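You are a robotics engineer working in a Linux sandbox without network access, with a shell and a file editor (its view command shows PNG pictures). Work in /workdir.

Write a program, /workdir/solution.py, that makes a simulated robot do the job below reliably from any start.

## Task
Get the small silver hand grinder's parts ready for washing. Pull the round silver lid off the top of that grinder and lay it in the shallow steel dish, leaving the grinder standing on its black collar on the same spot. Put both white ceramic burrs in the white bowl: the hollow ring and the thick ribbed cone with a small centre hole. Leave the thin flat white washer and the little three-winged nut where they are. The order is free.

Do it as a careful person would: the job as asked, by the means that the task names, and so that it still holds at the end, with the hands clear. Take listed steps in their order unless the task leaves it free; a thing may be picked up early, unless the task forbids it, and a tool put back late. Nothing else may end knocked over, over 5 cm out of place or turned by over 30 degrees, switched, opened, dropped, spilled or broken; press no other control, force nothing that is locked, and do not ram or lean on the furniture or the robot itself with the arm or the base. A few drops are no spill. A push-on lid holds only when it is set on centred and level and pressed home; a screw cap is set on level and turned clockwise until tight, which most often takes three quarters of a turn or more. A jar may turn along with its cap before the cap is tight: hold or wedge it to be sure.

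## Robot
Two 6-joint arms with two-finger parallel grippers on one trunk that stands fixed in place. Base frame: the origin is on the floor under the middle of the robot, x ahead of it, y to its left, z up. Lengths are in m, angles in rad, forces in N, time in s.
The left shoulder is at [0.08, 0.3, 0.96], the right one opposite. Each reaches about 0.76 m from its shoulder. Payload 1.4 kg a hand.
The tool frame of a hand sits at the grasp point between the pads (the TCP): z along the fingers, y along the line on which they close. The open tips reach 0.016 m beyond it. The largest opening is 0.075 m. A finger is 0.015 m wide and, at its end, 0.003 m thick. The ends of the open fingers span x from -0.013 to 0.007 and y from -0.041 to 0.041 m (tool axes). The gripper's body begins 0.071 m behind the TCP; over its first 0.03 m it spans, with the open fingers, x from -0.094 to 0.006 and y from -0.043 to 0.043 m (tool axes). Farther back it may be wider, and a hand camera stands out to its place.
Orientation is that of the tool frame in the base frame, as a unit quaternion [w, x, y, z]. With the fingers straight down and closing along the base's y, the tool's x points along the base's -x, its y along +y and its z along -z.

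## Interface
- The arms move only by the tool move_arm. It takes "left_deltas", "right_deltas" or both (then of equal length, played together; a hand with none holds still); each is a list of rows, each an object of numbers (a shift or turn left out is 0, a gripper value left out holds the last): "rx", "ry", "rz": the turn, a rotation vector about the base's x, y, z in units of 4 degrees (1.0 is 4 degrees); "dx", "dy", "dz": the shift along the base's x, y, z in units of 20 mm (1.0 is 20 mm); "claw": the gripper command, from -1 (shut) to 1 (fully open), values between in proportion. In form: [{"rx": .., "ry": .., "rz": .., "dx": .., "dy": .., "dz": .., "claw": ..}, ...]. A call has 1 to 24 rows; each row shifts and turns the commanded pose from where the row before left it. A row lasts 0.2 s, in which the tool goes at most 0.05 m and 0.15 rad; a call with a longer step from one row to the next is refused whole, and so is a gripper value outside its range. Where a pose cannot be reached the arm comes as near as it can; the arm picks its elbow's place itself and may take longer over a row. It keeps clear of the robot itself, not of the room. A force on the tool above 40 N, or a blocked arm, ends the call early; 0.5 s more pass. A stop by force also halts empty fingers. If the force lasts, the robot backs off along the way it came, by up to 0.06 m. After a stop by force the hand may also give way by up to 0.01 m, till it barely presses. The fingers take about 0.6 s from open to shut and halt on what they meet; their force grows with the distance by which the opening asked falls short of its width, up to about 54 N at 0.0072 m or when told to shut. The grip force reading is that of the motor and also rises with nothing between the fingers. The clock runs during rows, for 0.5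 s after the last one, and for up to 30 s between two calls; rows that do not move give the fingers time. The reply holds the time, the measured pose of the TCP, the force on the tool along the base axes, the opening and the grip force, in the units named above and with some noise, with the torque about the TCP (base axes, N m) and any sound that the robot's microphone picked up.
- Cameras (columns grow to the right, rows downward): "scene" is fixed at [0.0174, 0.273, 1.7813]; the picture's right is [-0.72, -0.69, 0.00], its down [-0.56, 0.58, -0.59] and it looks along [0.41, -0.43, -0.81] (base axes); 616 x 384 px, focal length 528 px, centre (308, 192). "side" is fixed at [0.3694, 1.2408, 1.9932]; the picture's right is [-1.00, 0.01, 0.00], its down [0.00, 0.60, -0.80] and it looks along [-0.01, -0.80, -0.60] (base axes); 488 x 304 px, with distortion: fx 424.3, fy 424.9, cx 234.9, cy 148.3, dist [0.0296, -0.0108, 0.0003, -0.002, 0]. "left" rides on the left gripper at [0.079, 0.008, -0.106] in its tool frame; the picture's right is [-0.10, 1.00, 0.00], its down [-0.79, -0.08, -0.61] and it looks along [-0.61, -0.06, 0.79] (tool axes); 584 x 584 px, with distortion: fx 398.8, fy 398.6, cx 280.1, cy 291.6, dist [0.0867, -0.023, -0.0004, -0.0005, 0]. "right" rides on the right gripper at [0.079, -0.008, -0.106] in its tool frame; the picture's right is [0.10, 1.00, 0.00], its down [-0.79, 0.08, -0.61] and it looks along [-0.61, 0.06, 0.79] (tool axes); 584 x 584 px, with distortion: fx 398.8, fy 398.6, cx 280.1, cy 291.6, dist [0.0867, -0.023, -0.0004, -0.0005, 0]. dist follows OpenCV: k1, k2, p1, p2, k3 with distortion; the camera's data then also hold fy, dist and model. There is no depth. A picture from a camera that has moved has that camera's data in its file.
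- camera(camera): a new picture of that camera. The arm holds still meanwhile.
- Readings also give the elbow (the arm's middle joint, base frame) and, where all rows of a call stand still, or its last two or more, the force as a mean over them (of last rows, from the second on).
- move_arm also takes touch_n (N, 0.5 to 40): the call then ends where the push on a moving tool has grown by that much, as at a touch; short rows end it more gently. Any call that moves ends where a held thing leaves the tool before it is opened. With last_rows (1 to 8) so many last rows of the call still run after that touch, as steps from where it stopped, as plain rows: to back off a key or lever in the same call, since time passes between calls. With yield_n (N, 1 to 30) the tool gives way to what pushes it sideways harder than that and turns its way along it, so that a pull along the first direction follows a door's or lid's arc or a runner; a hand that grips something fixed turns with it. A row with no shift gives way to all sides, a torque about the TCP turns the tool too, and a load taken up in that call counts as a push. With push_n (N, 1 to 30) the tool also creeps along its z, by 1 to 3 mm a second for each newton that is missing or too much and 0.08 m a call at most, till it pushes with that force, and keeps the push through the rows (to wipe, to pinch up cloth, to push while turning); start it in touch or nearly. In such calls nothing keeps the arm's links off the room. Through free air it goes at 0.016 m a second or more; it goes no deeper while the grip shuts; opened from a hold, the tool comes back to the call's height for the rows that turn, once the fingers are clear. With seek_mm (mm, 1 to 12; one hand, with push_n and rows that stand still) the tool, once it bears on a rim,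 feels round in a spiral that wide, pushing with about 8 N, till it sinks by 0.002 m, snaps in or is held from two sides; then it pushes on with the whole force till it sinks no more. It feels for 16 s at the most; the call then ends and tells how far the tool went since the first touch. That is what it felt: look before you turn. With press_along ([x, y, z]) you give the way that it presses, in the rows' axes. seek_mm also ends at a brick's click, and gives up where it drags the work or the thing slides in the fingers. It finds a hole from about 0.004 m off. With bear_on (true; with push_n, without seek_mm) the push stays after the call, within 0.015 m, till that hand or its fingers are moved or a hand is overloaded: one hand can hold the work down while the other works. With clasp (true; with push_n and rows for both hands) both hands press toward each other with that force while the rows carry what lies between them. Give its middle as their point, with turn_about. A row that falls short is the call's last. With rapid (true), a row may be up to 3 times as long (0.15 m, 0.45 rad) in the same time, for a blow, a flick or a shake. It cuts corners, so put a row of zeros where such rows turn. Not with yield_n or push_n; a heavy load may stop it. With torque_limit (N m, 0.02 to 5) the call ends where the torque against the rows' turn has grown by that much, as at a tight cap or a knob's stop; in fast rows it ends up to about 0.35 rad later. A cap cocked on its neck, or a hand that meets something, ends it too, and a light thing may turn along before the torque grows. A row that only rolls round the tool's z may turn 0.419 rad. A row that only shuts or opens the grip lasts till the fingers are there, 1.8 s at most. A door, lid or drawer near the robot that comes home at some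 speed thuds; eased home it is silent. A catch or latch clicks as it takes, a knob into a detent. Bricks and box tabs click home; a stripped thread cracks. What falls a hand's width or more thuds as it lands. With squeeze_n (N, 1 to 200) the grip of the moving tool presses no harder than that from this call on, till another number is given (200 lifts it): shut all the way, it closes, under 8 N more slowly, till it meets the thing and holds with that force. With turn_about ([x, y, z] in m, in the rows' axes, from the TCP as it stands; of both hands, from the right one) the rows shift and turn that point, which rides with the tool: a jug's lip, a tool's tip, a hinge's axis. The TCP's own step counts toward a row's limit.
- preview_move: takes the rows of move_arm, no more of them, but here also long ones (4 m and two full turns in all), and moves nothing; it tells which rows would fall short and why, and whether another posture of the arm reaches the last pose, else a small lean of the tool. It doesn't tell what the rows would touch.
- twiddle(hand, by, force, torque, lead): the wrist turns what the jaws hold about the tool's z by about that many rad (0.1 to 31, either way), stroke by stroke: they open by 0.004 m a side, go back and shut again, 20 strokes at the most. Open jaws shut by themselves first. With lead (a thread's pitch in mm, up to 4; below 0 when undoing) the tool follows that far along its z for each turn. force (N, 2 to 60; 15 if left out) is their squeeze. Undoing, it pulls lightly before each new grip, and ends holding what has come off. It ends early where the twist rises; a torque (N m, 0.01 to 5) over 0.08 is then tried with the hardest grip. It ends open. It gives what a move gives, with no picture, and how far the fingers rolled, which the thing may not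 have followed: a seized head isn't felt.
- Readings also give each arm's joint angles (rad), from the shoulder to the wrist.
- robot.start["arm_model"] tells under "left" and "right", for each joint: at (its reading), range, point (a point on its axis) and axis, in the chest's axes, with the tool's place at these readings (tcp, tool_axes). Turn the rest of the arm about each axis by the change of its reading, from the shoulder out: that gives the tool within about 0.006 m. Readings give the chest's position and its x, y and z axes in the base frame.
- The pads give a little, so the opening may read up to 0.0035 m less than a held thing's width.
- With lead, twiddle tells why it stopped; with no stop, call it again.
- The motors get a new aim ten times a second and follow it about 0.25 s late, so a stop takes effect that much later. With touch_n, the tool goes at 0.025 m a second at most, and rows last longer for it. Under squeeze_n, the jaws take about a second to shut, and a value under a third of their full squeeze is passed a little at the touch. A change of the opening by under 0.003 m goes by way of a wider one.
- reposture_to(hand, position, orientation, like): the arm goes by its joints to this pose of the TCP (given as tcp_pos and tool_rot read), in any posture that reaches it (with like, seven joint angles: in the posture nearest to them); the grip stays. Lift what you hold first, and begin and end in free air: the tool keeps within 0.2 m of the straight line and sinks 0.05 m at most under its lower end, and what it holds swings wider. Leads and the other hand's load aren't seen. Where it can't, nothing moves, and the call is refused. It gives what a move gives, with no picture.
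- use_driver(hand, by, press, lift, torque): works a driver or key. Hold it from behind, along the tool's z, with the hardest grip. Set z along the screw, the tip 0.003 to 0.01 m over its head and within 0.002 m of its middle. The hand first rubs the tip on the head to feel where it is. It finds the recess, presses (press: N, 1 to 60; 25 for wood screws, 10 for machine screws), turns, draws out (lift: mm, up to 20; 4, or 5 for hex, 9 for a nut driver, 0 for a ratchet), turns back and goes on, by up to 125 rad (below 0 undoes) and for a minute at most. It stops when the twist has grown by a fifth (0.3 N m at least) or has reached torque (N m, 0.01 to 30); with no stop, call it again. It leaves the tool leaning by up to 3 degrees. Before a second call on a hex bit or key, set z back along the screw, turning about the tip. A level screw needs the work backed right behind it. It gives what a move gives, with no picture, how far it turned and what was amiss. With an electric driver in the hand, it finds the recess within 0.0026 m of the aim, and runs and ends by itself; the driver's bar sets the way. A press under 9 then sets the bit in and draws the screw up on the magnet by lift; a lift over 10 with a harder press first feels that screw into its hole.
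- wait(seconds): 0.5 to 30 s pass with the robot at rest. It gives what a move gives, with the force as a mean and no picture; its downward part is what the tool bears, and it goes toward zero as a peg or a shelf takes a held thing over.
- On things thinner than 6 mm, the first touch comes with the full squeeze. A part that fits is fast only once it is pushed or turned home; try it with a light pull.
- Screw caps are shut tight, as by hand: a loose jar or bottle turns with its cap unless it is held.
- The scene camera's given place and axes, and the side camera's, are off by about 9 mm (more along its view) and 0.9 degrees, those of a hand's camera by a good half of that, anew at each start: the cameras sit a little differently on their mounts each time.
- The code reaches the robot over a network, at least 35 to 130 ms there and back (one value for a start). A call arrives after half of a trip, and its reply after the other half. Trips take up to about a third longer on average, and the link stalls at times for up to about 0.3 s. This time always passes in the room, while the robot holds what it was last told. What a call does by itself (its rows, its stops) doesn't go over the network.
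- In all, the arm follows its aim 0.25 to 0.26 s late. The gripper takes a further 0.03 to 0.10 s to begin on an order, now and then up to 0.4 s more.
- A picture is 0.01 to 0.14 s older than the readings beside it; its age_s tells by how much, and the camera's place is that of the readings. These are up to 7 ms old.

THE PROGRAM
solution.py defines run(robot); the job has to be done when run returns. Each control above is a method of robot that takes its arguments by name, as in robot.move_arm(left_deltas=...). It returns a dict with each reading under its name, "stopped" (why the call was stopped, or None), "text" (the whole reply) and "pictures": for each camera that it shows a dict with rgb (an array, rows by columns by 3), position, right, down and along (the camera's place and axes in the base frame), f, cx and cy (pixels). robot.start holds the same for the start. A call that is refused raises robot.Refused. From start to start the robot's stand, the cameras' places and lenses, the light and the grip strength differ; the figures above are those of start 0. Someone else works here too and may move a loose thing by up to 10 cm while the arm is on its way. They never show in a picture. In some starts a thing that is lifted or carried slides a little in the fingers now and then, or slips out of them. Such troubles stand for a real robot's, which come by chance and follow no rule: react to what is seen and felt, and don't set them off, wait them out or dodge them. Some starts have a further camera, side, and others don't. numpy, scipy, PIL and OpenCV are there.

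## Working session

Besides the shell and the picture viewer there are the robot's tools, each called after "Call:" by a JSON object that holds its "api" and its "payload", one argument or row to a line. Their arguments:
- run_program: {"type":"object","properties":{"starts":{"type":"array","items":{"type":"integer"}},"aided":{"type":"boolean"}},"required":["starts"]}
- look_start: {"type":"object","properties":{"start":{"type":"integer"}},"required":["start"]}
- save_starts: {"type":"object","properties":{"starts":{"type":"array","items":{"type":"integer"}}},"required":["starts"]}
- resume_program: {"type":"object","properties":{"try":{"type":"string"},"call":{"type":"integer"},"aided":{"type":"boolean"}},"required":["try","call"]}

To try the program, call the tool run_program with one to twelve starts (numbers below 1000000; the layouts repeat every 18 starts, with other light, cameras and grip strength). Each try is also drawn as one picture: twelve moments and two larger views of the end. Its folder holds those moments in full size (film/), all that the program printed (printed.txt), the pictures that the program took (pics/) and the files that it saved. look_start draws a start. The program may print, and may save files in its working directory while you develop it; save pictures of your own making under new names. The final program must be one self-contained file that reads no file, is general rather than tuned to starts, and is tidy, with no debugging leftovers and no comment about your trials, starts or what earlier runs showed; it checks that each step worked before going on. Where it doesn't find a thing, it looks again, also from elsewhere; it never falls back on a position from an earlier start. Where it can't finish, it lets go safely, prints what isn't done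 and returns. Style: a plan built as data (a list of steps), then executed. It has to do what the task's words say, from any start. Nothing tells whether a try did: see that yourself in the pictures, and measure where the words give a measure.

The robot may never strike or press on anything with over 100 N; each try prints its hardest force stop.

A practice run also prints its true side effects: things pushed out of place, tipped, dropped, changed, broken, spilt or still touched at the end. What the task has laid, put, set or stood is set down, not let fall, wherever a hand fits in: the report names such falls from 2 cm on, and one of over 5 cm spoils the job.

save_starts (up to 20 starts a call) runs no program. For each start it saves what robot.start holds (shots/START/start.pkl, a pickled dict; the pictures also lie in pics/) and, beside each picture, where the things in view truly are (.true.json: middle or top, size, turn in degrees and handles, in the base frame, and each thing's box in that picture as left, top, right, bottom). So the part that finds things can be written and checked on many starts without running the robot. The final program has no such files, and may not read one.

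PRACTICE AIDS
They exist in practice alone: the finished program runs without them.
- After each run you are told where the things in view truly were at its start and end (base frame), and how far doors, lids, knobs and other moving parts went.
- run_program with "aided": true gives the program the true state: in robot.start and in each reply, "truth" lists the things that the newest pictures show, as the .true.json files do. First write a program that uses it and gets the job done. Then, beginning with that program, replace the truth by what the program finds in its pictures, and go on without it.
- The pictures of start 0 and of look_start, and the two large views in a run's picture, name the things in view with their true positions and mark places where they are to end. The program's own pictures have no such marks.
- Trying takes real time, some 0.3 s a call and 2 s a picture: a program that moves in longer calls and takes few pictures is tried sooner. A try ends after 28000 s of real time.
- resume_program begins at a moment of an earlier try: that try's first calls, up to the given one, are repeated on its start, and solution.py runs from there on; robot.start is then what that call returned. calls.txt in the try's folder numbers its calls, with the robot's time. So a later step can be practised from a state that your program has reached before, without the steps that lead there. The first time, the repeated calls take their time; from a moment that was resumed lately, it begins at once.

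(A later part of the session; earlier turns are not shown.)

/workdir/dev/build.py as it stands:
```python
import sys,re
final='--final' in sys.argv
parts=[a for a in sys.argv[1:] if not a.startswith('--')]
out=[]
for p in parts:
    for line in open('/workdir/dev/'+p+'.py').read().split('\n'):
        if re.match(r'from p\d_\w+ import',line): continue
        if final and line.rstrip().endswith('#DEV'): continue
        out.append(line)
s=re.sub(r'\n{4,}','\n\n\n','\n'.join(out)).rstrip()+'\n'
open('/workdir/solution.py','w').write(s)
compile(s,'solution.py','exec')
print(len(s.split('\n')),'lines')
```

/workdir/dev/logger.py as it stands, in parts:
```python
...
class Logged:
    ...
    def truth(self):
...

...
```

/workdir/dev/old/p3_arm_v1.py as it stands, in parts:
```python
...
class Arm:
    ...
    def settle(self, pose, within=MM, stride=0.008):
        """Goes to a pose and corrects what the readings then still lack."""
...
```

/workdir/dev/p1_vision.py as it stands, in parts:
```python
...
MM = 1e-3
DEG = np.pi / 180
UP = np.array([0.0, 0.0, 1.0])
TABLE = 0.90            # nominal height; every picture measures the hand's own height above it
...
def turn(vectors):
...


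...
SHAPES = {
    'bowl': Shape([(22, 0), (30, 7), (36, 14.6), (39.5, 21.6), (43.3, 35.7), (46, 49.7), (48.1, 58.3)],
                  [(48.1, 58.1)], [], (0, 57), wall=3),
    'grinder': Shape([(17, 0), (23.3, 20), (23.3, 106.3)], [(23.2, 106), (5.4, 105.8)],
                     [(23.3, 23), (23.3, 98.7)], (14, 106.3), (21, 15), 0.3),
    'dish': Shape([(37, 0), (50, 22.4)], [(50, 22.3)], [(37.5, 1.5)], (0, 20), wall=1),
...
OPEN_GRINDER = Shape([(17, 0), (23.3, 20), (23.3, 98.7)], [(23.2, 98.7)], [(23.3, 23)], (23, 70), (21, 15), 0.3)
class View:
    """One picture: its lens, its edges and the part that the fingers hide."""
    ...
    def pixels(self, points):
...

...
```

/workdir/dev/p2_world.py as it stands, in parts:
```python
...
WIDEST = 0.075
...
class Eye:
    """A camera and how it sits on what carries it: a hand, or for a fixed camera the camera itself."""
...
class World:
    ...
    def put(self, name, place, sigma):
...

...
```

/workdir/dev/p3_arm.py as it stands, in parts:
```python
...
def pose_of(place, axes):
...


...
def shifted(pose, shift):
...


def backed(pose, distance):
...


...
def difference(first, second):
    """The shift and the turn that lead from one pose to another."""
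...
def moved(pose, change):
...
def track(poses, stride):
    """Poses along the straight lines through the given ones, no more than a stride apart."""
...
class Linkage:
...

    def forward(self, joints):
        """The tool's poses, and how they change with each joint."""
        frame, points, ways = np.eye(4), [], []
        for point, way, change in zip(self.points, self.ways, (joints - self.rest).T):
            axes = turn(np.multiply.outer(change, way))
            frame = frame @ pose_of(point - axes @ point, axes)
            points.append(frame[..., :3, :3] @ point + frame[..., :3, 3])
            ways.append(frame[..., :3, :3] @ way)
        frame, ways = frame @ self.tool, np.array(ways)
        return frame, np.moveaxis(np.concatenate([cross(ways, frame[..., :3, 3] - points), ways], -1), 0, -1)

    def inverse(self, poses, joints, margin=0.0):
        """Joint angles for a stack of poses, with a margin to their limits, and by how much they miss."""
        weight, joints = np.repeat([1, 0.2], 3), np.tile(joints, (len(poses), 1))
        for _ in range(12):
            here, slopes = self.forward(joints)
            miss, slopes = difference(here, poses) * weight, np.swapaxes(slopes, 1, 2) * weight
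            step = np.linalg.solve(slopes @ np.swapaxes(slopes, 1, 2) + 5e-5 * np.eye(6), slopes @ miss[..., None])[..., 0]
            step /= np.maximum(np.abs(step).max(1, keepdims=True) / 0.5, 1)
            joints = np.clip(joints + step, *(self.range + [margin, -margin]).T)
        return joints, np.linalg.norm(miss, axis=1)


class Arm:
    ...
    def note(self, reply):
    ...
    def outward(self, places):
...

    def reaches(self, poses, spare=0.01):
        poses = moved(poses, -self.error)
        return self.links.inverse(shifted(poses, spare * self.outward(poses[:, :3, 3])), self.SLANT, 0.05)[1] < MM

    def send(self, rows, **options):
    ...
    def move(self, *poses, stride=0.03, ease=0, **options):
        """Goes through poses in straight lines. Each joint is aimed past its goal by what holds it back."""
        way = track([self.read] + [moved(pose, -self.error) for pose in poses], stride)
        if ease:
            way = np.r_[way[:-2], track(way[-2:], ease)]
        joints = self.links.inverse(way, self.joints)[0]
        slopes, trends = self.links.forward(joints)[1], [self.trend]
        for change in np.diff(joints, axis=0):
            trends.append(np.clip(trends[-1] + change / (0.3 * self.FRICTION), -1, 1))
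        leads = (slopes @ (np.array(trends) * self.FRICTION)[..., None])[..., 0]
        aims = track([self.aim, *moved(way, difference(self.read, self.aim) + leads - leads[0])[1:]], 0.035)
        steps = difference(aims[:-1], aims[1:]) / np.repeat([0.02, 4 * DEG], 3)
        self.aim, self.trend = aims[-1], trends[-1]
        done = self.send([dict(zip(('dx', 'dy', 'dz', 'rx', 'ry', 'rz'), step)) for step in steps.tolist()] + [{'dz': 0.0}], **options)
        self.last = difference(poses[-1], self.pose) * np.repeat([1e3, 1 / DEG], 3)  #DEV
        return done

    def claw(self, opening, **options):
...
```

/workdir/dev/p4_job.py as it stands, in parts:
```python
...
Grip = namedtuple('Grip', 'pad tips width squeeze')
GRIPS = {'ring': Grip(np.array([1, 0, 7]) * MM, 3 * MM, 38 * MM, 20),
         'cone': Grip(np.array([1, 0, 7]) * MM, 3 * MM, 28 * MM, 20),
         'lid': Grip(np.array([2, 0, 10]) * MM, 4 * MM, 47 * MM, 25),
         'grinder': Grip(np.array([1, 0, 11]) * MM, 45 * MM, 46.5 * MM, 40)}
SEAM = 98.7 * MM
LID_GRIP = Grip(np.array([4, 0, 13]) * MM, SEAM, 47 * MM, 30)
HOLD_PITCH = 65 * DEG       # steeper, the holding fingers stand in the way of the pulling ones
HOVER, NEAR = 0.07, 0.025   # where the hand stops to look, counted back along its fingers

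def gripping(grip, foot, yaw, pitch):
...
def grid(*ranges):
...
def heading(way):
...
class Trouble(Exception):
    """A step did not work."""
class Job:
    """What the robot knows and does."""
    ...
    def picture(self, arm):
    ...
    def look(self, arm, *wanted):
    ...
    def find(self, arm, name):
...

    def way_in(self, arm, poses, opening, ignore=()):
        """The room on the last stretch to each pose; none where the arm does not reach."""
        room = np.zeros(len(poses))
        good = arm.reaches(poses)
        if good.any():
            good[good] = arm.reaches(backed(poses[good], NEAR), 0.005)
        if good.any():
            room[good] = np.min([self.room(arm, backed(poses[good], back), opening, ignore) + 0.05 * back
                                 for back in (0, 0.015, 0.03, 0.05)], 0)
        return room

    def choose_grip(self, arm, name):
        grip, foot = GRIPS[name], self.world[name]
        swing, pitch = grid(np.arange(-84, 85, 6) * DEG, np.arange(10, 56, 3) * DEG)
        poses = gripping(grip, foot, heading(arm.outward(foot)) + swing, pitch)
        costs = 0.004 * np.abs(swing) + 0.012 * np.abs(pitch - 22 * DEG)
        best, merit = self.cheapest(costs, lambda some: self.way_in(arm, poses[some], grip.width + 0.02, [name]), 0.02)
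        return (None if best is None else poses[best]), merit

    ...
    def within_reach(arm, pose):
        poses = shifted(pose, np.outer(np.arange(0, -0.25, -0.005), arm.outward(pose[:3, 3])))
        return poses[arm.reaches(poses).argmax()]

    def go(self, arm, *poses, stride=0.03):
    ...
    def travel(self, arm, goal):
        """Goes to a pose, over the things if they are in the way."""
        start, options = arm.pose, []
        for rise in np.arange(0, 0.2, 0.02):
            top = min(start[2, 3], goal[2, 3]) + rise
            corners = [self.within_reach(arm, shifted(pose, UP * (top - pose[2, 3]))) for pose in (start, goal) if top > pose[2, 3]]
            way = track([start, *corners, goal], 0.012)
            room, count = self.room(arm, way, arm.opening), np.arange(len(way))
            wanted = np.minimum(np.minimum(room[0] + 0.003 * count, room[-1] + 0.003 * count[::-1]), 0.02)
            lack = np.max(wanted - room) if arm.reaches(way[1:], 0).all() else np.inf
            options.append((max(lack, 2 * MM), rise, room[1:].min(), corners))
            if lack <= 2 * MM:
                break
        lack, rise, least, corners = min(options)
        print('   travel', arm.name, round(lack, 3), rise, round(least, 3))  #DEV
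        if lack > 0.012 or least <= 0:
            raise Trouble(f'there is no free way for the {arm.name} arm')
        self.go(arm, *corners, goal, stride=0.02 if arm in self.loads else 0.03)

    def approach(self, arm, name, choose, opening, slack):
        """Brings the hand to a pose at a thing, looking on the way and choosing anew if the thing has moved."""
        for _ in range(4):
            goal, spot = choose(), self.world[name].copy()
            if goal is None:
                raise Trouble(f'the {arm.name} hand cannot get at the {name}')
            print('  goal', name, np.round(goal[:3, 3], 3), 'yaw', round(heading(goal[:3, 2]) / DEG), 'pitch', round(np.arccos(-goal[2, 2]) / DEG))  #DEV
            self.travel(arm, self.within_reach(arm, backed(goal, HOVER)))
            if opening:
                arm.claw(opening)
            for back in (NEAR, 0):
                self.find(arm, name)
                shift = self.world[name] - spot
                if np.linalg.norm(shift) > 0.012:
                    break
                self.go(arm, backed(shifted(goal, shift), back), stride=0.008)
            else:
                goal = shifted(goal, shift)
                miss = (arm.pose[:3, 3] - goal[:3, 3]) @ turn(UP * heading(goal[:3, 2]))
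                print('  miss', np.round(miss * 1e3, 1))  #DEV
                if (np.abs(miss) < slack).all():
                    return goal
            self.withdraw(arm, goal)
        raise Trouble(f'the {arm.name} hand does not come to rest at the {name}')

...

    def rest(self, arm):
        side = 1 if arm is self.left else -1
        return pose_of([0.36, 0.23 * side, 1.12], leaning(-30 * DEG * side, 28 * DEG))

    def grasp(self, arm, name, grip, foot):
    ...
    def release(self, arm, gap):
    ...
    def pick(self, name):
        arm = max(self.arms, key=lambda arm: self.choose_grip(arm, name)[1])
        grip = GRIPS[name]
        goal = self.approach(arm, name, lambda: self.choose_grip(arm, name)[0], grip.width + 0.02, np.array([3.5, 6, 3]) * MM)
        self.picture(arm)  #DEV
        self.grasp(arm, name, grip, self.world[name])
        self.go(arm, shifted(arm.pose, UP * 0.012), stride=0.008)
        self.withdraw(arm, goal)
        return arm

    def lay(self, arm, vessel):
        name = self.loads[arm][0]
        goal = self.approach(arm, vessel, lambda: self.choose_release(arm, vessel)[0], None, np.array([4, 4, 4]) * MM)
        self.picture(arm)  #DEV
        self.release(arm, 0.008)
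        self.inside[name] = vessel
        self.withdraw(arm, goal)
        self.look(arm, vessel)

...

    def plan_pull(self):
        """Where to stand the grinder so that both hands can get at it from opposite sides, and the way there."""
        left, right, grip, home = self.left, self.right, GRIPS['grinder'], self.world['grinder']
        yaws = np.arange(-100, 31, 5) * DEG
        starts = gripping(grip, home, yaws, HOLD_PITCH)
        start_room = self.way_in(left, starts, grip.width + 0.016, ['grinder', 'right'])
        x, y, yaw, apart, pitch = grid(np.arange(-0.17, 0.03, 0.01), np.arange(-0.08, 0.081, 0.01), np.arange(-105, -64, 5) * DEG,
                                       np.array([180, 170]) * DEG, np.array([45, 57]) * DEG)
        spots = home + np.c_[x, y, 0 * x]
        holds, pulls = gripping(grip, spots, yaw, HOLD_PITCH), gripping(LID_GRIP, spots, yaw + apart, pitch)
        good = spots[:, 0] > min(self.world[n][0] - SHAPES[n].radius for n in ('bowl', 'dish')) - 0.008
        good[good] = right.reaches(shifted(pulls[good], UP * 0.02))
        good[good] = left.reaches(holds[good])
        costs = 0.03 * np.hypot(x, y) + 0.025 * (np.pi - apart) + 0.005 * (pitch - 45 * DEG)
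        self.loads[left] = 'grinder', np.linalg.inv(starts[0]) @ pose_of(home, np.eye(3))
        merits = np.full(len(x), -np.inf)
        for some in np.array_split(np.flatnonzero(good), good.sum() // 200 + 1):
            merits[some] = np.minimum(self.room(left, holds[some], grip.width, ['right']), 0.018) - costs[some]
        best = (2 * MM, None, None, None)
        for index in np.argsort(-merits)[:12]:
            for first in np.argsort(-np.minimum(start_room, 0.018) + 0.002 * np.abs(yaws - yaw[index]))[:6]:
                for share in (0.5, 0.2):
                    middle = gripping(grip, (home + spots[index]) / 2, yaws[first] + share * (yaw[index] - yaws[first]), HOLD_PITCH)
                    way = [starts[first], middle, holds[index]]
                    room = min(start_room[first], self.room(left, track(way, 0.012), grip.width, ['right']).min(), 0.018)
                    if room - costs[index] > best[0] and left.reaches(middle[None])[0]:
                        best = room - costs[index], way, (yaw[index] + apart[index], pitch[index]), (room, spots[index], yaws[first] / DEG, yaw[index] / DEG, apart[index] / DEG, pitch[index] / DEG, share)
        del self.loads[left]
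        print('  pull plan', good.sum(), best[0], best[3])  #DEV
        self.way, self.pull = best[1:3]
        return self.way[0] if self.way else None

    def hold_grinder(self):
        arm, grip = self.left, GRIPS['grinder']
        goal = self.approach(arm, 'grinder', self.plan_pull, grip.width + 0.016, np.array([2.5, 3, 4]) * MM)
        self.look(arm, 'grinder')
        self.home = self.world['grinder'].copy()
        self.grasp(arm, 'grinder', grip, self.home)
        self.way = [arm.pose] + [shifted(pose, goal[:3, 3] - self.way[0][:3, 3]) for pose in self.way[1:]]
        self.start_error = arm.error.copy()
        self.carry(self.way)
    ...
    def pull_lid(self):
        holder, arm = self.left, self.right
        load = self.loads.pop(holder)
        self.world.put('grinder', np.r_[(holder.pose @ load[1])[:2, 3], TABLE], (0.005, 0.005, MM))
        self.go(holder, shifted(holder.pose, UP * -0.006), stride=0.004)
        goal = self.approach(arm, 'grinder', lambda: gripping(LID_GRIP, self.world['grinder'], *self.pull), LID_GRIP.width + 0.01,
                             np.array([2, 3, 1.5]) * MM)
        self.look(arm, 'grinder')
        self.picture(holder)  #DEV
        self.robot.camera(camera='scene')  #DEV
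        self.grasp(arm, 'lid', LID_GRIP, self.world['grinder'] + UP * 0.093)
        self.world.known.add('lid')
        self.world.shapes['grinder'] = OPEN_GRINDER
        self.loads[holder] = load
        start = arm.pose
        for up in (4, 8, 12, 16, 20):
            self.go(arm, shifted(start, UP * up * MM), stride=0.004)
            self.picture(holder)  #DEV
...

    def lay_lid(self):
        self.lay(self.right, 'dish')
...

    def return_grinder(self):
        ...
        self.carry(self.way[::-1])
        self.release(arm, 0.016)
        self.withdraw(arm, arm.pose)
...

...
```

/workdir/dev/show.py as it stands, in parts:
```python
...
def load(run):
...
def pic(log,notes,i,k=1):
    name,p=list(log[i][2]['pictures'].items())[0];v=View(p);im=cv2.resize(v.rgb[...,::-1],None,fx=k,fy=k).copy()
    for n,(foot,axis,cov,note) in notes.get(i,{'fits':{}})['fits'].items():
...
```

```bash
cd /workdir/dev; cp p3_arm.py old_p3.py; cp p4_job.py old_p4.py
python3 - <<'E'
import re
s=open('p3_arm.py').read()
s=s.replace('''    def inverse(self, poses, joints, margin=0.0):
        """Joint angles for a stack of poses, with a margin to their limits, and by how much they miss."""''','''    def inverse(self, poses, joints):
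        """Joint angles for a stack of poses, and by how much they miss."""''')
s=s.replace("joints = np.clip(joints + step, *(self.range + [margin, -margin]).T)","joints = np.clip(joints + step, *self.limits(0.3, -0.2))")
s=s.replace('''    def forward(self, joints):''','''    def limits(self, elbow, margin):
        low, high = (self.range + [margin, -margin]).T
        return np.r_[low[:2], elbow, low[3:]], high

    def forward(self, joints):''')
s=s.replace('''    def reaches(self, poses, spare=0.01):
        poses = moved(poses, -self.error)
        return self.links.inverse(shifted(poses, spare * self.outward(poses[:, :3, 3])), self.SLANT, 0.05)[1] < MM
''','''    def slack(self, poses):
        """Roughly how far the hand could still go from each pose before a joint ends or the elbow is too straight."""
        joints, miss = self.links.inverse(moved(poses, -self.error), self.SLANT)
        low, high = self.links.limits(0.45, 0)
        return 0.07 * np.minimum(joints - low, high - joints).min(1) - miss
''')
s=s.replace('''        steps = difference(aims[:-1], aims[1:]) / np.repeat([0.02, 4 * DEG], 3)
        self.aim, self.trend = aims[-1], trends[-1]
        done = self.send([dict(zip(('dx', 'dy', 'dz', 'rx', 'ry', 'rz'), step)) for step in steps.tolist()] + [{'dz': 0.0}], **options)
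        self.last = difference(poses[-1], self.pose) * np.repeat([1e3, 1 / DEG], 3)  #DEV
        return done
''','''        self.trend = trends[-1]
        done = self.steer(aims, **options)
        self.last = difference(poses[-1], self.pose) * np.repeat([1e3, 1 / DEG], 3)  #DEV
        return done

    def nudge(self, change):
        """Shifts the aim alone, whether the hand follows or not."""
        self.trend = np.clip(self.trend + np.linalg.solve(self.links.forward(self.joints)[1], change) / self.FRICTION, -1, 1)
        return self.steer(track([self.aim, moved(self.aim, change)], 0.004))

    def steer(self, aims, **options):
        steps = difference(aims[:-1], aims[1:]) / np.repeat([0.02, 4 * DEG], 3)
        self.aim = aims[-1]
        return self.send([dict(zip(('dx', 'dy', 'dz', 'rx', 'ry', 'rz'), step)) for step in steps.tolist()] + [{'dz': 0.0}], **options)
''')
open('p3_arm.py','w').write(s)
E
cat > t6.py <<'E'
import pickle,time,sys
from p4_job import *
np.set_printoptions(precision=0,suppress=True,linewidth=220)
st=pickle.load(open('/workdir/shots/1/start.pkl','rb'))
class R: start=st
J=Job(R)
for S in ((.42,-.1),(.48,-.1),(.54,-.1),(.48,-.05),(.54,-.05),(.6,-.07)):
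    print('S',S)
    f=np.r_[S,TABLE]
    yaws=np.arange(-125,-64,10)*DEG
    print('  yaw    ',yaws/DEG)
    print('  hold   ',np.minimum(J.left.slack(gripping(GRIPS['grinder'],f,yaws,HOLD_PITCH)),J.left.slack(shifted(gripping(GRIPS['grinder'],f,yaws,HOLD_PITCH),UP*.01)))*1e3)
    for p in (45,55,65):
        g=gripping(LID_GRIP,f,yaws+np.pi,p*DEG)
        print('  pull',p,J.right.slack(g)*1e3,'up25',J.right.slack(shifted(g,UP*.025))*1e3,'back50',J.right.slack(backed(g,.05))*1e3)
E
python3 t6.py
```

```text
S (0.42, -0.1)
  yaw     [-125. -115. -105.  -95.  -85.  -75.  -65.]
  hold    [-126.   24.   35.   44.   55.   68.   81.]
  pull 45 [ 64.  57.  47.  34.  19.   2. -23.] up25 [ 57.  50.  40.  27.  11.  -6. -82.] back50 [  52.   44.   33.   18.    1.  -33. -137.]
  pull 55 [ 73.  61.  52.  45.  24.   1. -55.] up25 [  73.   61.   52.   38.   17.   -7. -137.] back50 [  68.   56.   46.   26.    4.  -46. -163.]
  pull 65 [  60.   52.   41.   33.   28.   -5. -120.] up25 [  66.   52.   41.   33.   21.  -13. -178.] back50 [  59.   45.   35.   29.    2.  -85. -197.]
S (0.48, -0.1)
  yaw     [-125. -115. -105.  -95.  -85.  -75.  -65.]
  hold    [-283. -227.   14.   41.   51.   63.   77.]
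  pull 45 [  60.   51.   39.   24.    5.  -55. -150.] up25 [  53.   44.   32.   16.   -7. -134. -128.] back50 [  50.   40.   26.    8.  -53. -160. -172.]
  pull 55 [  70.   59.   50.   36.   11.  -70. -120.] up25 [  70.   59.   49.   28.    2.  -95. -151.] back50 [  66.   55.   41.   18.  -13. -120. -202.]
  pull 65 [  63.   50.   39.   32.   15.  -93. -173.] up25 [  63.   50.   39.   32.    7.  -98. -197.] back50 [  57.   44.   35.   27.  -12. -146. -239.]
S (0.54, -0.1)
  yaw     [-125. -115. -105.  -95.  -85.  -75.  -65.]
  hold    [-387. -352. -326.  -49.   33.   50.   61.]
  pull 45 [  51.   40.   24.  -66. -183. -177. -224.] up25 [  41.   29.    5. -140. -211. -208. -251.] back50 [  43.   30.    9. -157. -216. -228. -284.]
  pull 55 [  68.   58.   45.   19. -150. -168. -256.] up25 [  64.   53.   36.   -1. -179. -200. -279.] back50 [  64.   52.   31.  -12. -177. -225. -316.]
  pull 65 [  61.   49.   38.   31.  -82. -176. -274.] up25 [  61.   49.   38.   28. -138. -207. -290.] back50 [  56.   44.   34.   14. -118. -245. -321.]
S (0.48, -0.05)
  yaw     [-125. -115. -105.  -95.  -85.  -75.  -65.]
  hold    [-242. -136.   26.   37.   46.   58.   71.]
  pull 45 [  62.   54.   44.   29.   10.  -68. -124.] up25 [  55.   47.   36.   20.   -5. -148. -137.] back50 [  53.   44.   32.   14.  -32. -166. -172.]
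  pull 55 [  76.   65.   55.   45.   21.  -26. -107.] up25 [  76.   65.   55.   38.   12.  -92. -138.] back50 [  73.   61.   51.   30.    1. -144. -183.]
  pull 65 [  71.   57.   46.   36.   30.  -12. -131.] up25 [  71.   57.   46.   36.   25.  -53. -167.] back50 [  66.   52.   40.   32.    9.  -98. -222.]
S (0.54, -0.05)
  yaw     [-125. -115. -105.  -95.  -85.  -75.  -65.]
  hold    [-347. -301. -256.   12.   44.   54.   67.]
  pull 45 [  44.   34.   16. -136. -216. -217. -256.] up25 [  34.   21.  -35. -201. -240. -243. -279.] back50 [  45.   32.    5. -158. -234. -250. -301.]
  pull 55 [  67.   58.   43.   19. -176. -199. -268.] up25 [  60.   50.   34.   -4. -202. -226. -289.] back50 [  70.   58.   40.    2. -193. -235. -316.]
  pull 65 [  68.   55.   44.   35.  -45. -185. -273.] up25 [  68.   55.   44.   33. -147. -212. -289.] back50 [  63.   50.   39.   32. -147. -231. -316.]
S (0.6, -0.07)
  yaw     [-125. -115. -105.  -95.  -85.  -75.  -65.]
  hold    [-460. -429. -402. -357. -179.   19.   38.]
  pull 45 [  -9. -153. -281. -302. -316. -337. -370.] up25 [-124. -290. -303. -319. -332. -354. -387.] back50 [   1. -231. -272. -302. -326. -362. -409.]
  pull 55 [  41.   24.  -82. -270. -295. -330. -376.] up25 [  31.    8. -174. -287. -311. -346. -390.] back50 [  47.   27. -119. -260. -302. -356. -413.]
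  pull 65 [  63.   51.   29. -136. -273. -321. -371.] up25 [  57.   43.   17. -225. -289. -335. -384.] back50 [  59.   47.   28. -214. -278. -347. -407.]
```

```bash
cd /workdir/dev
python3 - <<'E'
s=open('p4_job.py').read()
a=s.index("    def way_in("); b=s.index("    def choose_grip(")
s=s[:a]+'''    def way_in(self, arm, poses, opening, ignore=()):
        """The room and the arm's slack on the last stretch to each pose, whichever is less."""
        room = np.full(len(poses), np.inf)
        for back in (0, 0.045, 0.015, 0.03):
            good = room > 0
            if good.any():
                tried = backed(poses[good], back)
                room[good] = np.minimum(room[good], np.minimum(arm.slack(tried), self.room(arm, tried, opening, ignore)) + 0.05 * back)
        return room

'''+s[b:]
s=s.replace("return poses[arm.reaches(poses).argmax()]","return poses[np.minimum(arm.slack(poses), 0.008).argmax()]")
s=s.replace("if arm.reaches(way[1:], 0).all() else np.inf","if arm.slack(way[1:]).min() > 0 else np.inf")
a=s.index("    def approach("); b=s.index("    def rest(")
s=s[:a]+'''    def settle(self, arm, goal, slack):
        """Creeps to a goal, through the play that friction leaves. slack: along the hand, across it and upward."""
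        for tries in range(9):
            miss = difference(arm.pose, goal)
            off = np.abs(miss[:3] @ turn(UP * heading(goal[:3, 2]))) / slack
            if off.max() < 1 or tries == 8:
                print('  settle', tries, np.round(miss[:3] @ turn(UP * heading(goal[:3, 2])) * -1e3, 1))  #DEV
                return off.max() < 2
            arm.nudge(miss * min(0.8, 0.004 / np.linalg.norm(miss[:3])))

    def approach(self, arm, name, choose, opening, slack):
        """Brings the hand to a pose at a thing, looking on the way and choosing anew if the thing has moved."""
        for _ in range(4):
            goal, spot = choose(), self.world[name].copy()
            if goal is None:
                raise Trouble(f'the {arm.name} hand cannot get at the {name}')
            print('  goal', name, np.round(goal[:3, 3], 3), 'yaw', round(heading(goal[:3, 2]) / DEG), 'pitch', round(np.arccos(-goal[2, 2]) / DEG))  #DEV
            self.travel(arm, self.within_reach(arm, backed(goal, HOVER)))
            if opening:
                arm.claw(opening)
            for back in (NEAR, 0):
                self.find(arm, name)
                shift = self.world[name] - spot
                if np.linalg.norm(shift) > 0.012:
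                    break
                there = backed(shifted(goal, shift), back)
                self.go(arm, *([backed(there, CLEAR - NEAR)] if back else []), there, stride=0.008 if back else 0.004)
                if not self.settle(arm, there, np.maximum(slack, 0.15 * back)):
                    break
            else:
                return there
            self.withdraw(arm, goal)
        raise Trouble(f'the {arm.name} hand does not come to rest at the {name}')

    def withdraw(self, arm, goal):
        """Backs out along the fingers, as far as the hand still has to go to be clear of a goal."""
        pose = arm.pose
        gone = (goal[:3, 3] - pose[:3, 3]) @ goal[:3, 2]
        if gone < CLEAR:
            self.go(arm, backed(pose, CLEAR - gone), self.within_reach(arm, backed(pose, HOVER - gone)), stride=0.01)

'''+s[b:]
s=s.replace("HOVER, NEAR = 0.07, 0.025   # where the hand stops to look, counted back along its fingers","HOVER, CLEAR, NEAR = 0.07, 0.045, 0.025   # counted back along the fingers: the first look, the straight stretch, the last look")
s=s.replace("np.array([3.5, 6, 3]) * MM","np.array([2, 3, 1.5]) * MM").replace("np.array([4, 4, 4]) * MM","np.array([2.5, 2.5, 2.5]) * MM")
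a=s.index("    def plan_pull("); b=s.index("    def lay_lid(")
s=s[:a]+'''    def plan_pull(self):
        """Where to stand the grinder so that both hands can get at it from opposite sides, and the way there."""
        left, right, grip, home = self.left, self.right, GRIPS['grinder'], self.world['grinder']
        yaws = np.arange(-100, 31, 5) * DEG
        starts = gripping(grip, home, yaws, HOLD_PITCH)
        start_room = self.way_in(left, starts, WIDEST, ['grinder', 'right'])
        x, y, yaw, apart, pitch = grid(np.arange(-0.17, 0.03, 0.01), np.arange(-0.08, 0.081, 0.01), np.arange(-110, -79, 5) * DEG,
                                       np.array([180, 170]) * DEG, np.array([45, 55]) * DEG)
        spots = home + np.c_[x, y, 0 * x]
        holds, pulls = gripping(grip, spots, yaw, HOLD_PITCH), gripping(LID_GRIP, spots, yaw + apart, pitch)
        good = spots[:, 0] > min(self.world[n][0] - SHAPES[n].radius for n in ('bowl', 'dish')) - 0.008
        slack = np.zeros(len(x))
        slack[good] = np.min([right.slack(shifted(pulls[good], UP * 0.03)), right.slack(backed(pulls[good], HOVER)), left.slack(holds[good])], 0)
        good = slack > 0.008
        costs = 0.03 * np.hypot(x, y) + 0.025 * (np.pi - apart) + 0.005 * (pitch - 45 * DEG) + 0.3 * np.maximum(0.025 - slack, 0)
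        self.loads[left] = 'grinder', np.linalg.inv(starts[0]) @ pose_of(home, np.eye(3))
        merits = np.full(len(x), -np.inf)
        for some in np.array_split(np.flatnonzero(good), good.sum() // 200 + 1):
            merits[some] = np.minimum(self.room(left, holds[some], grip.width, ['right']), 0.018) - costs[some]
        best = (2 * MM, None, None, None)
        for index in np.argsort(-merits)[:12]:
            for first in np.argsort(-np.minimum(start_room, 0.018) + 0.002 * np.abs(yaws - yaw[index]))[:6]:
                for share in (0.5, 0.2):
                    middle = gripping(grip, (home + spots[index]) / 2, yaws[first] + share * (yaw[index] - yaws[first]), HOLD_PITCH)
                    way = [starts[first], middle, holds[index]]
                    along = track(way, 0.012)
                    room = min(start_room[first], self.room(left, along, grip.width, ['right']).min(), 0.018)
                    if room - costs[index] > best[0]:
                        room = min(room, left.slack(along).min())
                    if room - costs[index] > best[0]:
                        best = room - costs[index], way, (yaw[index] + apart[index], pitch[index]), np.round([room, *spots[index], yaws[first] / DEG, yaw[index] / DEG, apart[index] / DEG, pitch[index] / DEG, share, slack[index]], 3).tolist()
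        del self.loads[left]
        print('  pull plan', good.sum(), best[0], best[3])  #DEV
        self.way, self.pull = best[1:3]
        return self.way[0] if self.way else None

    def hold_grinder(self):
        arm, grip = self.left, GRIPS['grinder']
        goal = self.approach(arm, 'grinder', self.plan_pull, WIDEST, np.array([1.5, 1.5, 2.5]) * MM)
        self.look(arm, 'grinder')
        self.home = self.world['grinder'].copy()
        self.grasp(arm, 'grinder', grip, self.home)
        self.picture(arm)  #DEV
        self.way = [arm.pose] + [shifted(pose, goal[:3, 3] - self.way[0][:3, 3]) for pose in self.way[1:]]
        self.start_error = arm.error.copy()
        self.carry(self.way)

    def carry(self, way):
        """Takes the grinder along a way, just clear of the table, and stands it down."""
        arm = self.left
        for pose in track(way, 0.05):
            self.go(arm, shifted(pose, UP * 0.008), stride=0.008)
            self.settle(arm, shifted(pose, UP * 0.008), np.array([5, 5, 2.5]) * MM)
            self.look(arm)
        self.go(arm, shifted(way[-1], UP * -0.002), stride=0.003)
        self.look(arm)

    def pull_lid(self):
        holder, arm = self.left, self.right
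        load = self.loads.pop(holder)
        self.world.put('grinder', np.r_[(holder.pose @ load[1])[:2, 3], TABLE], (0.005, 0.005, MM))
        for _ in range(3):
            holder.nudge(np.r_[UP * -0.003, 0, 0, 0])
            print('  press', holder.pose[:3, 3], holder.force)  #DEV
        goal = self.approach(arm, 'grinder', lambda: gripping(LID_GRIP, self.world['grinder'], *self.pull), LID_GRIP.width + 0.014,
                             np.array([1.5, 2, 1]) * MM)
        self.look(arm, 'grinder')
        self.picture(holder)  #DEV
        self.robot.camera(camera='scene')  #DEV
        self.grasp(arm, 'lid', LID_GRIP, self.world['grinder'] + UP * 0.093)
        self.world.known.add('lid')
        self.world.shapes['grinder'] = OPEN_GRINDER
        self.loads[holder] = load
        start, start_h = arm.pose, holder.pose
        for up in range(12):
            arm.nudge(np.r_[UP * 0.004, 0, 0, 0])
            holder.note(LOG.log[-1][2])  #DEV
            print('  pull', up, difference(start, arm.pose)[:3] * 1e3, difference(start_h, holder.pose)[:3] * 1e3, arm.force, holder.force, arm.opening, LOG.truth().get('lid', {}).get('centre'))  #DEV
            self.picture(arm)  #DEV
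            if arm.pose[2, 3] - start[2, 3] > 0.02:
                break
        self.picture(holder)  #DEV
        self.withdraw(arm, goal)

'''+s[b:]
s=s.replace("self.release(arm, 0.016)","self.release(arm, 0.03)")
s=s.replace("LID_GRIP = Grip(np.array([4, 0, 13]) * MM, SEAM,","LID_GRIP = Grip(np.array([4, 0, 13]) * MM, SEAM - MM,")
open('p4_job.py','w').write(s)
E
python3 t5.py && python3 build.py p1_vision p2_world p3_arm p4_job logger
```

```text
0 ring (array([0.597, 0.131, 0.92 ]), -23, 31) 0.0177 None 0.7
   rel (array([0.529, 0.031, 0.939]), -30, 26) 0.0025 [0.529 0.03  0.919] 1.0
0 cone (array([0.637, 0.054, 0.918]), -59, 52) 0.0011 None 0.9
   rel (array([0.528, 0.031, 0.941]), -30, 34) 0.0004 [0.527 0.031 0.922] 2.4
  pull plan 842 0.002 None
4.7Traceback (most recent call last):
  File "/workdir/dev/t5.py", line 18, in <module>
    g=gripping(LID_GRIP,np.zeros(3),*J.pull);J.loads[J.right]='lid',np.linalg.inv(g)@pose_of(UP*0.093,np.eye(3));J.right.opening=0.046
TypeError: Value after * must be an iterable, not NoneType
```

```bash
cd /workdir/dev
cat > t7.py <<'E'
import pickle,time,sys
from p4_job import *
np.set_printoptions(precision=0,suppress=True,linewidth=220)
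st=pickle.load(open('/workdir/shots/1/start.pkl','rb'))
class R: start=st
J=Job(R)
for a in J.arms: a.read=J.rest(a)
for n,p in dict(bowl=(.53,.03),dish=(.56,-.19),cup=(.515,-.296),grinder=(.63,-.07),washer=(.775,.008)).items():
    J.world.put(n,(p[0],p[1],TABLE),(MM,)*3);J.world.known.add(n)
yaws=np.arange(-100,31,5)*DEG;print(yaws/DEG)
for p in (55,60,65,70):
  for arm in J.arms[:1]:
    g=gripping(GRIPS['grinder'],J.world['grinder'],yaws,p*DEG)
    print(p,'slack',arm.slack(g)*1e3);print('   back ',arm.slack(backed(g,.045))*1e3)
    print('   room ',J.room(arm,g,WIDEST,['grinder','right'])*1e3);print('   r62  ',J.room(arm,g,.062,['grinder','right'])*1e3);print('   wayin',J.way_in(arm,g,WIDEST,['grinder','right'])*1e3)
E
python3 t7.py
```

```text
[-100.  -95.  -90.  -85.  -80.  -75.  -70.  -65.  -60.  -55.  -50.  -45.  -40.  -35.  -30.  -25.  -20.  -15.  -10.   -5.    0.    5.   10.   15.   20.   25.   30.]
55 slack [-460. -452. -443. -442. -434. -336. -273.  -63.  -39. -109.  -40.   -2.    5.    7.    7.    4.   -4.  -50. -131.  -70. -239. -281. -349. -439. -441. -442. -451.]
   back  [-445. -431. -418. -403. -392. -254.  -54.  -79.    4.   17.   25.   29.   32.   34.   34.   32.   29.   24.   15.    0. -106. -226. -302. -392. -404. -418. -433.]
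   room  [29. 28. 28. 29. 31. 21.  9.  0.  0.  0.  3. 12. 13.  4.  0.  0.  0.  7. 20. 29. 28. 28. 29. 30. 32. 34. 29.]
   r62   [32. 31. 31. 31. 32. 21.  9.  0.  0.  0.  3. 12. 13.  4.  0.  0.  0.  7. 20. 31. 31. 31. 32. 34. 37. 37. 29.]
   wayin [-460. -452. -443. -442. -434. -336. -273.  -63.  -39. -109.  -40.   -2.    4.    1.    0.    0.   -4.  -50. -131.  -70. -239. -281. -349. -439. -441. -442. -451.]
60 slack [-450. -441. -436. -388. -297. -245.  -39.  -61.    4.   15.   22.   26.   29.   30.   30.   28.   25.   21.   14.    1.  -84. -219. -250. -312. -411. -437. -441.]
   back  [-435. -419. -404. -387. -259.  -95.   -2.   19.   30.   38.   43.   47.   49.   50.   50.   49.   46.   42.   36.   29.   17.  -22. -206. -275. -397. -406. -419.]
   room  [24. 23. 23. 24. 25. 22. 10.  0.  0.  0.  1.  9. 10.  1.  0.  0.  0.  9. 21. 24. 23. 23. 24. 26. 29. 29. 20.]
   r62   [28. 27. 25. 25. 27. 22. 10.  0.  0.  0.  1.  9. 10.  1.  0.  0.  0.  9. 21. 25. 25. 27. 28. 29. 29. 29. 20.]
   wayin [-450. -441. -436. -388. -297. -245.  -39.  -61.    0.    0.    1.    2.    2.    1.    0.    0.    0.    9.   14.    1.  -84. -219. -250. -312. -411. -437. -441.]
65 slack [-443. -435. -369. -284. -233. -140.   -0.   17.   26.   33.   37.   41.   43.   44.   44.   42.   40.   37.   32.   25.   15.   -8. -174. -238. -300. -383. -435.]
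   back  [-424. -408. -387. -258. -126.    6.   26.   37.   46.   52.   56.   59.   61.   62.   62.   61.   59.   55.   51.   44.   35.   23.   -1. -198. -272. -395. -410.]
   room  [15. 15. 15. 15. 15. 15. 12.  1.  0.  0.  0.  4.  4.  0.  0.  0.  0. 11. 15. 15. 15. 15. 15. 15. 15. 15. 15.]
   r62   [15. 15. 15. 15. 15. 15. 12.  1.  0.  0.  0.  4.  4.  0.  0.  0.  0. 11. 15. 15. 15. 15. 15. 15. 15. 15. 15.]
   wayin [-443. -435. -369. -284. -233. -140.   -0.    1.    0.    0.    0.    1.    1.    0.    0.    0.    0.   11.   15.   15.   15.   -8. -174. -238. -300. -383. -435.]
70 slack [-439. -366. -286. -231. -113.    7.   23.   32.   39.   45.   49.   51.   53.   54.   54.   53.   51.   48.   44.   38.   31.   20.    2. -159. -241. -231. -383.]
   back  [-416. -398. -271. -186.    5.   28.   41.   50.   57.   62.   67.   70.   72.   72.   72.   71.   69.   66.   61.   56.   48.   38.   25.   -5. -199. -257. -405.]
   room  [1. 1. 1. 1. 1. 1. 1. 1. 0. 0. 0. 0. 0. 0. 0. 0. 1. 1. 1. 1. 1. 1. 1. 1. 1. 1. 1.]
   r62   [1. 1. 1. 1. 1. 1. 1. 1. 0. 0. 0. 0. 0. 0. 0. 0. 1. 1. 1. 1. 1. 1. 1. 1. 1. 1. 1.]
   wayin [-439. -366. -286. -231. -113.    1.    1.    1.    0.    0.    0.    0.    0.    0.    0.    0.    1.    1.    1.    1.    1.    1.    1. -159. -241. -231. -383.]
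```

```bash
cd /workdir/dev
cat > t8.py <<'E'
import pickle,sys,glob
from p4_job import *
from show import load
from sheet import sheet
ims=[]
for run in ('008_start0','008_start1','008_start2'):
    log,notes=load(run)
    gx,gy=np.meshgrid(np.arange(0.25,0.9,0.004),np.arange(-0.45,0.45,0.004))
    for i in sorted(notes)[:2]:
        n=notes[i];p=log[i][2]['pictures'][n['arm']];v=View(p)
        e=Eye(n['arm'],p);e.told,e.mount=n['told'],n['mount']
        place,axes=e.pose(v,notes[i]['error'])
        for dz in (0,0.05):
            P=(np.stack([gx,gy,0*gx+TABLE-dz],-1)-place)@axes
            at=v.index(v.pixels(P));im=v.rgb[at][...,::-1].copy();w=v.wood[at]&(v.free[at]>0)
            im[~w]=im[~w]//2+np.uint8([100,0,0]);im=cv2.resize(im,None,fx=2,fy=2)
            for x in (0.33,0.38,0.43): cv2.line(im,(int((x-.25)/.002),0),(int((x-.25)/.002),999),(0,255,0))
            ims.append(im)
H=[np.hstack(ims[k*4:k*4+4]) for k in range(3)]
cv2.imwrite('z.png',np.vstack(H))
E
python3 t8.py
```

```text
(no output)
```

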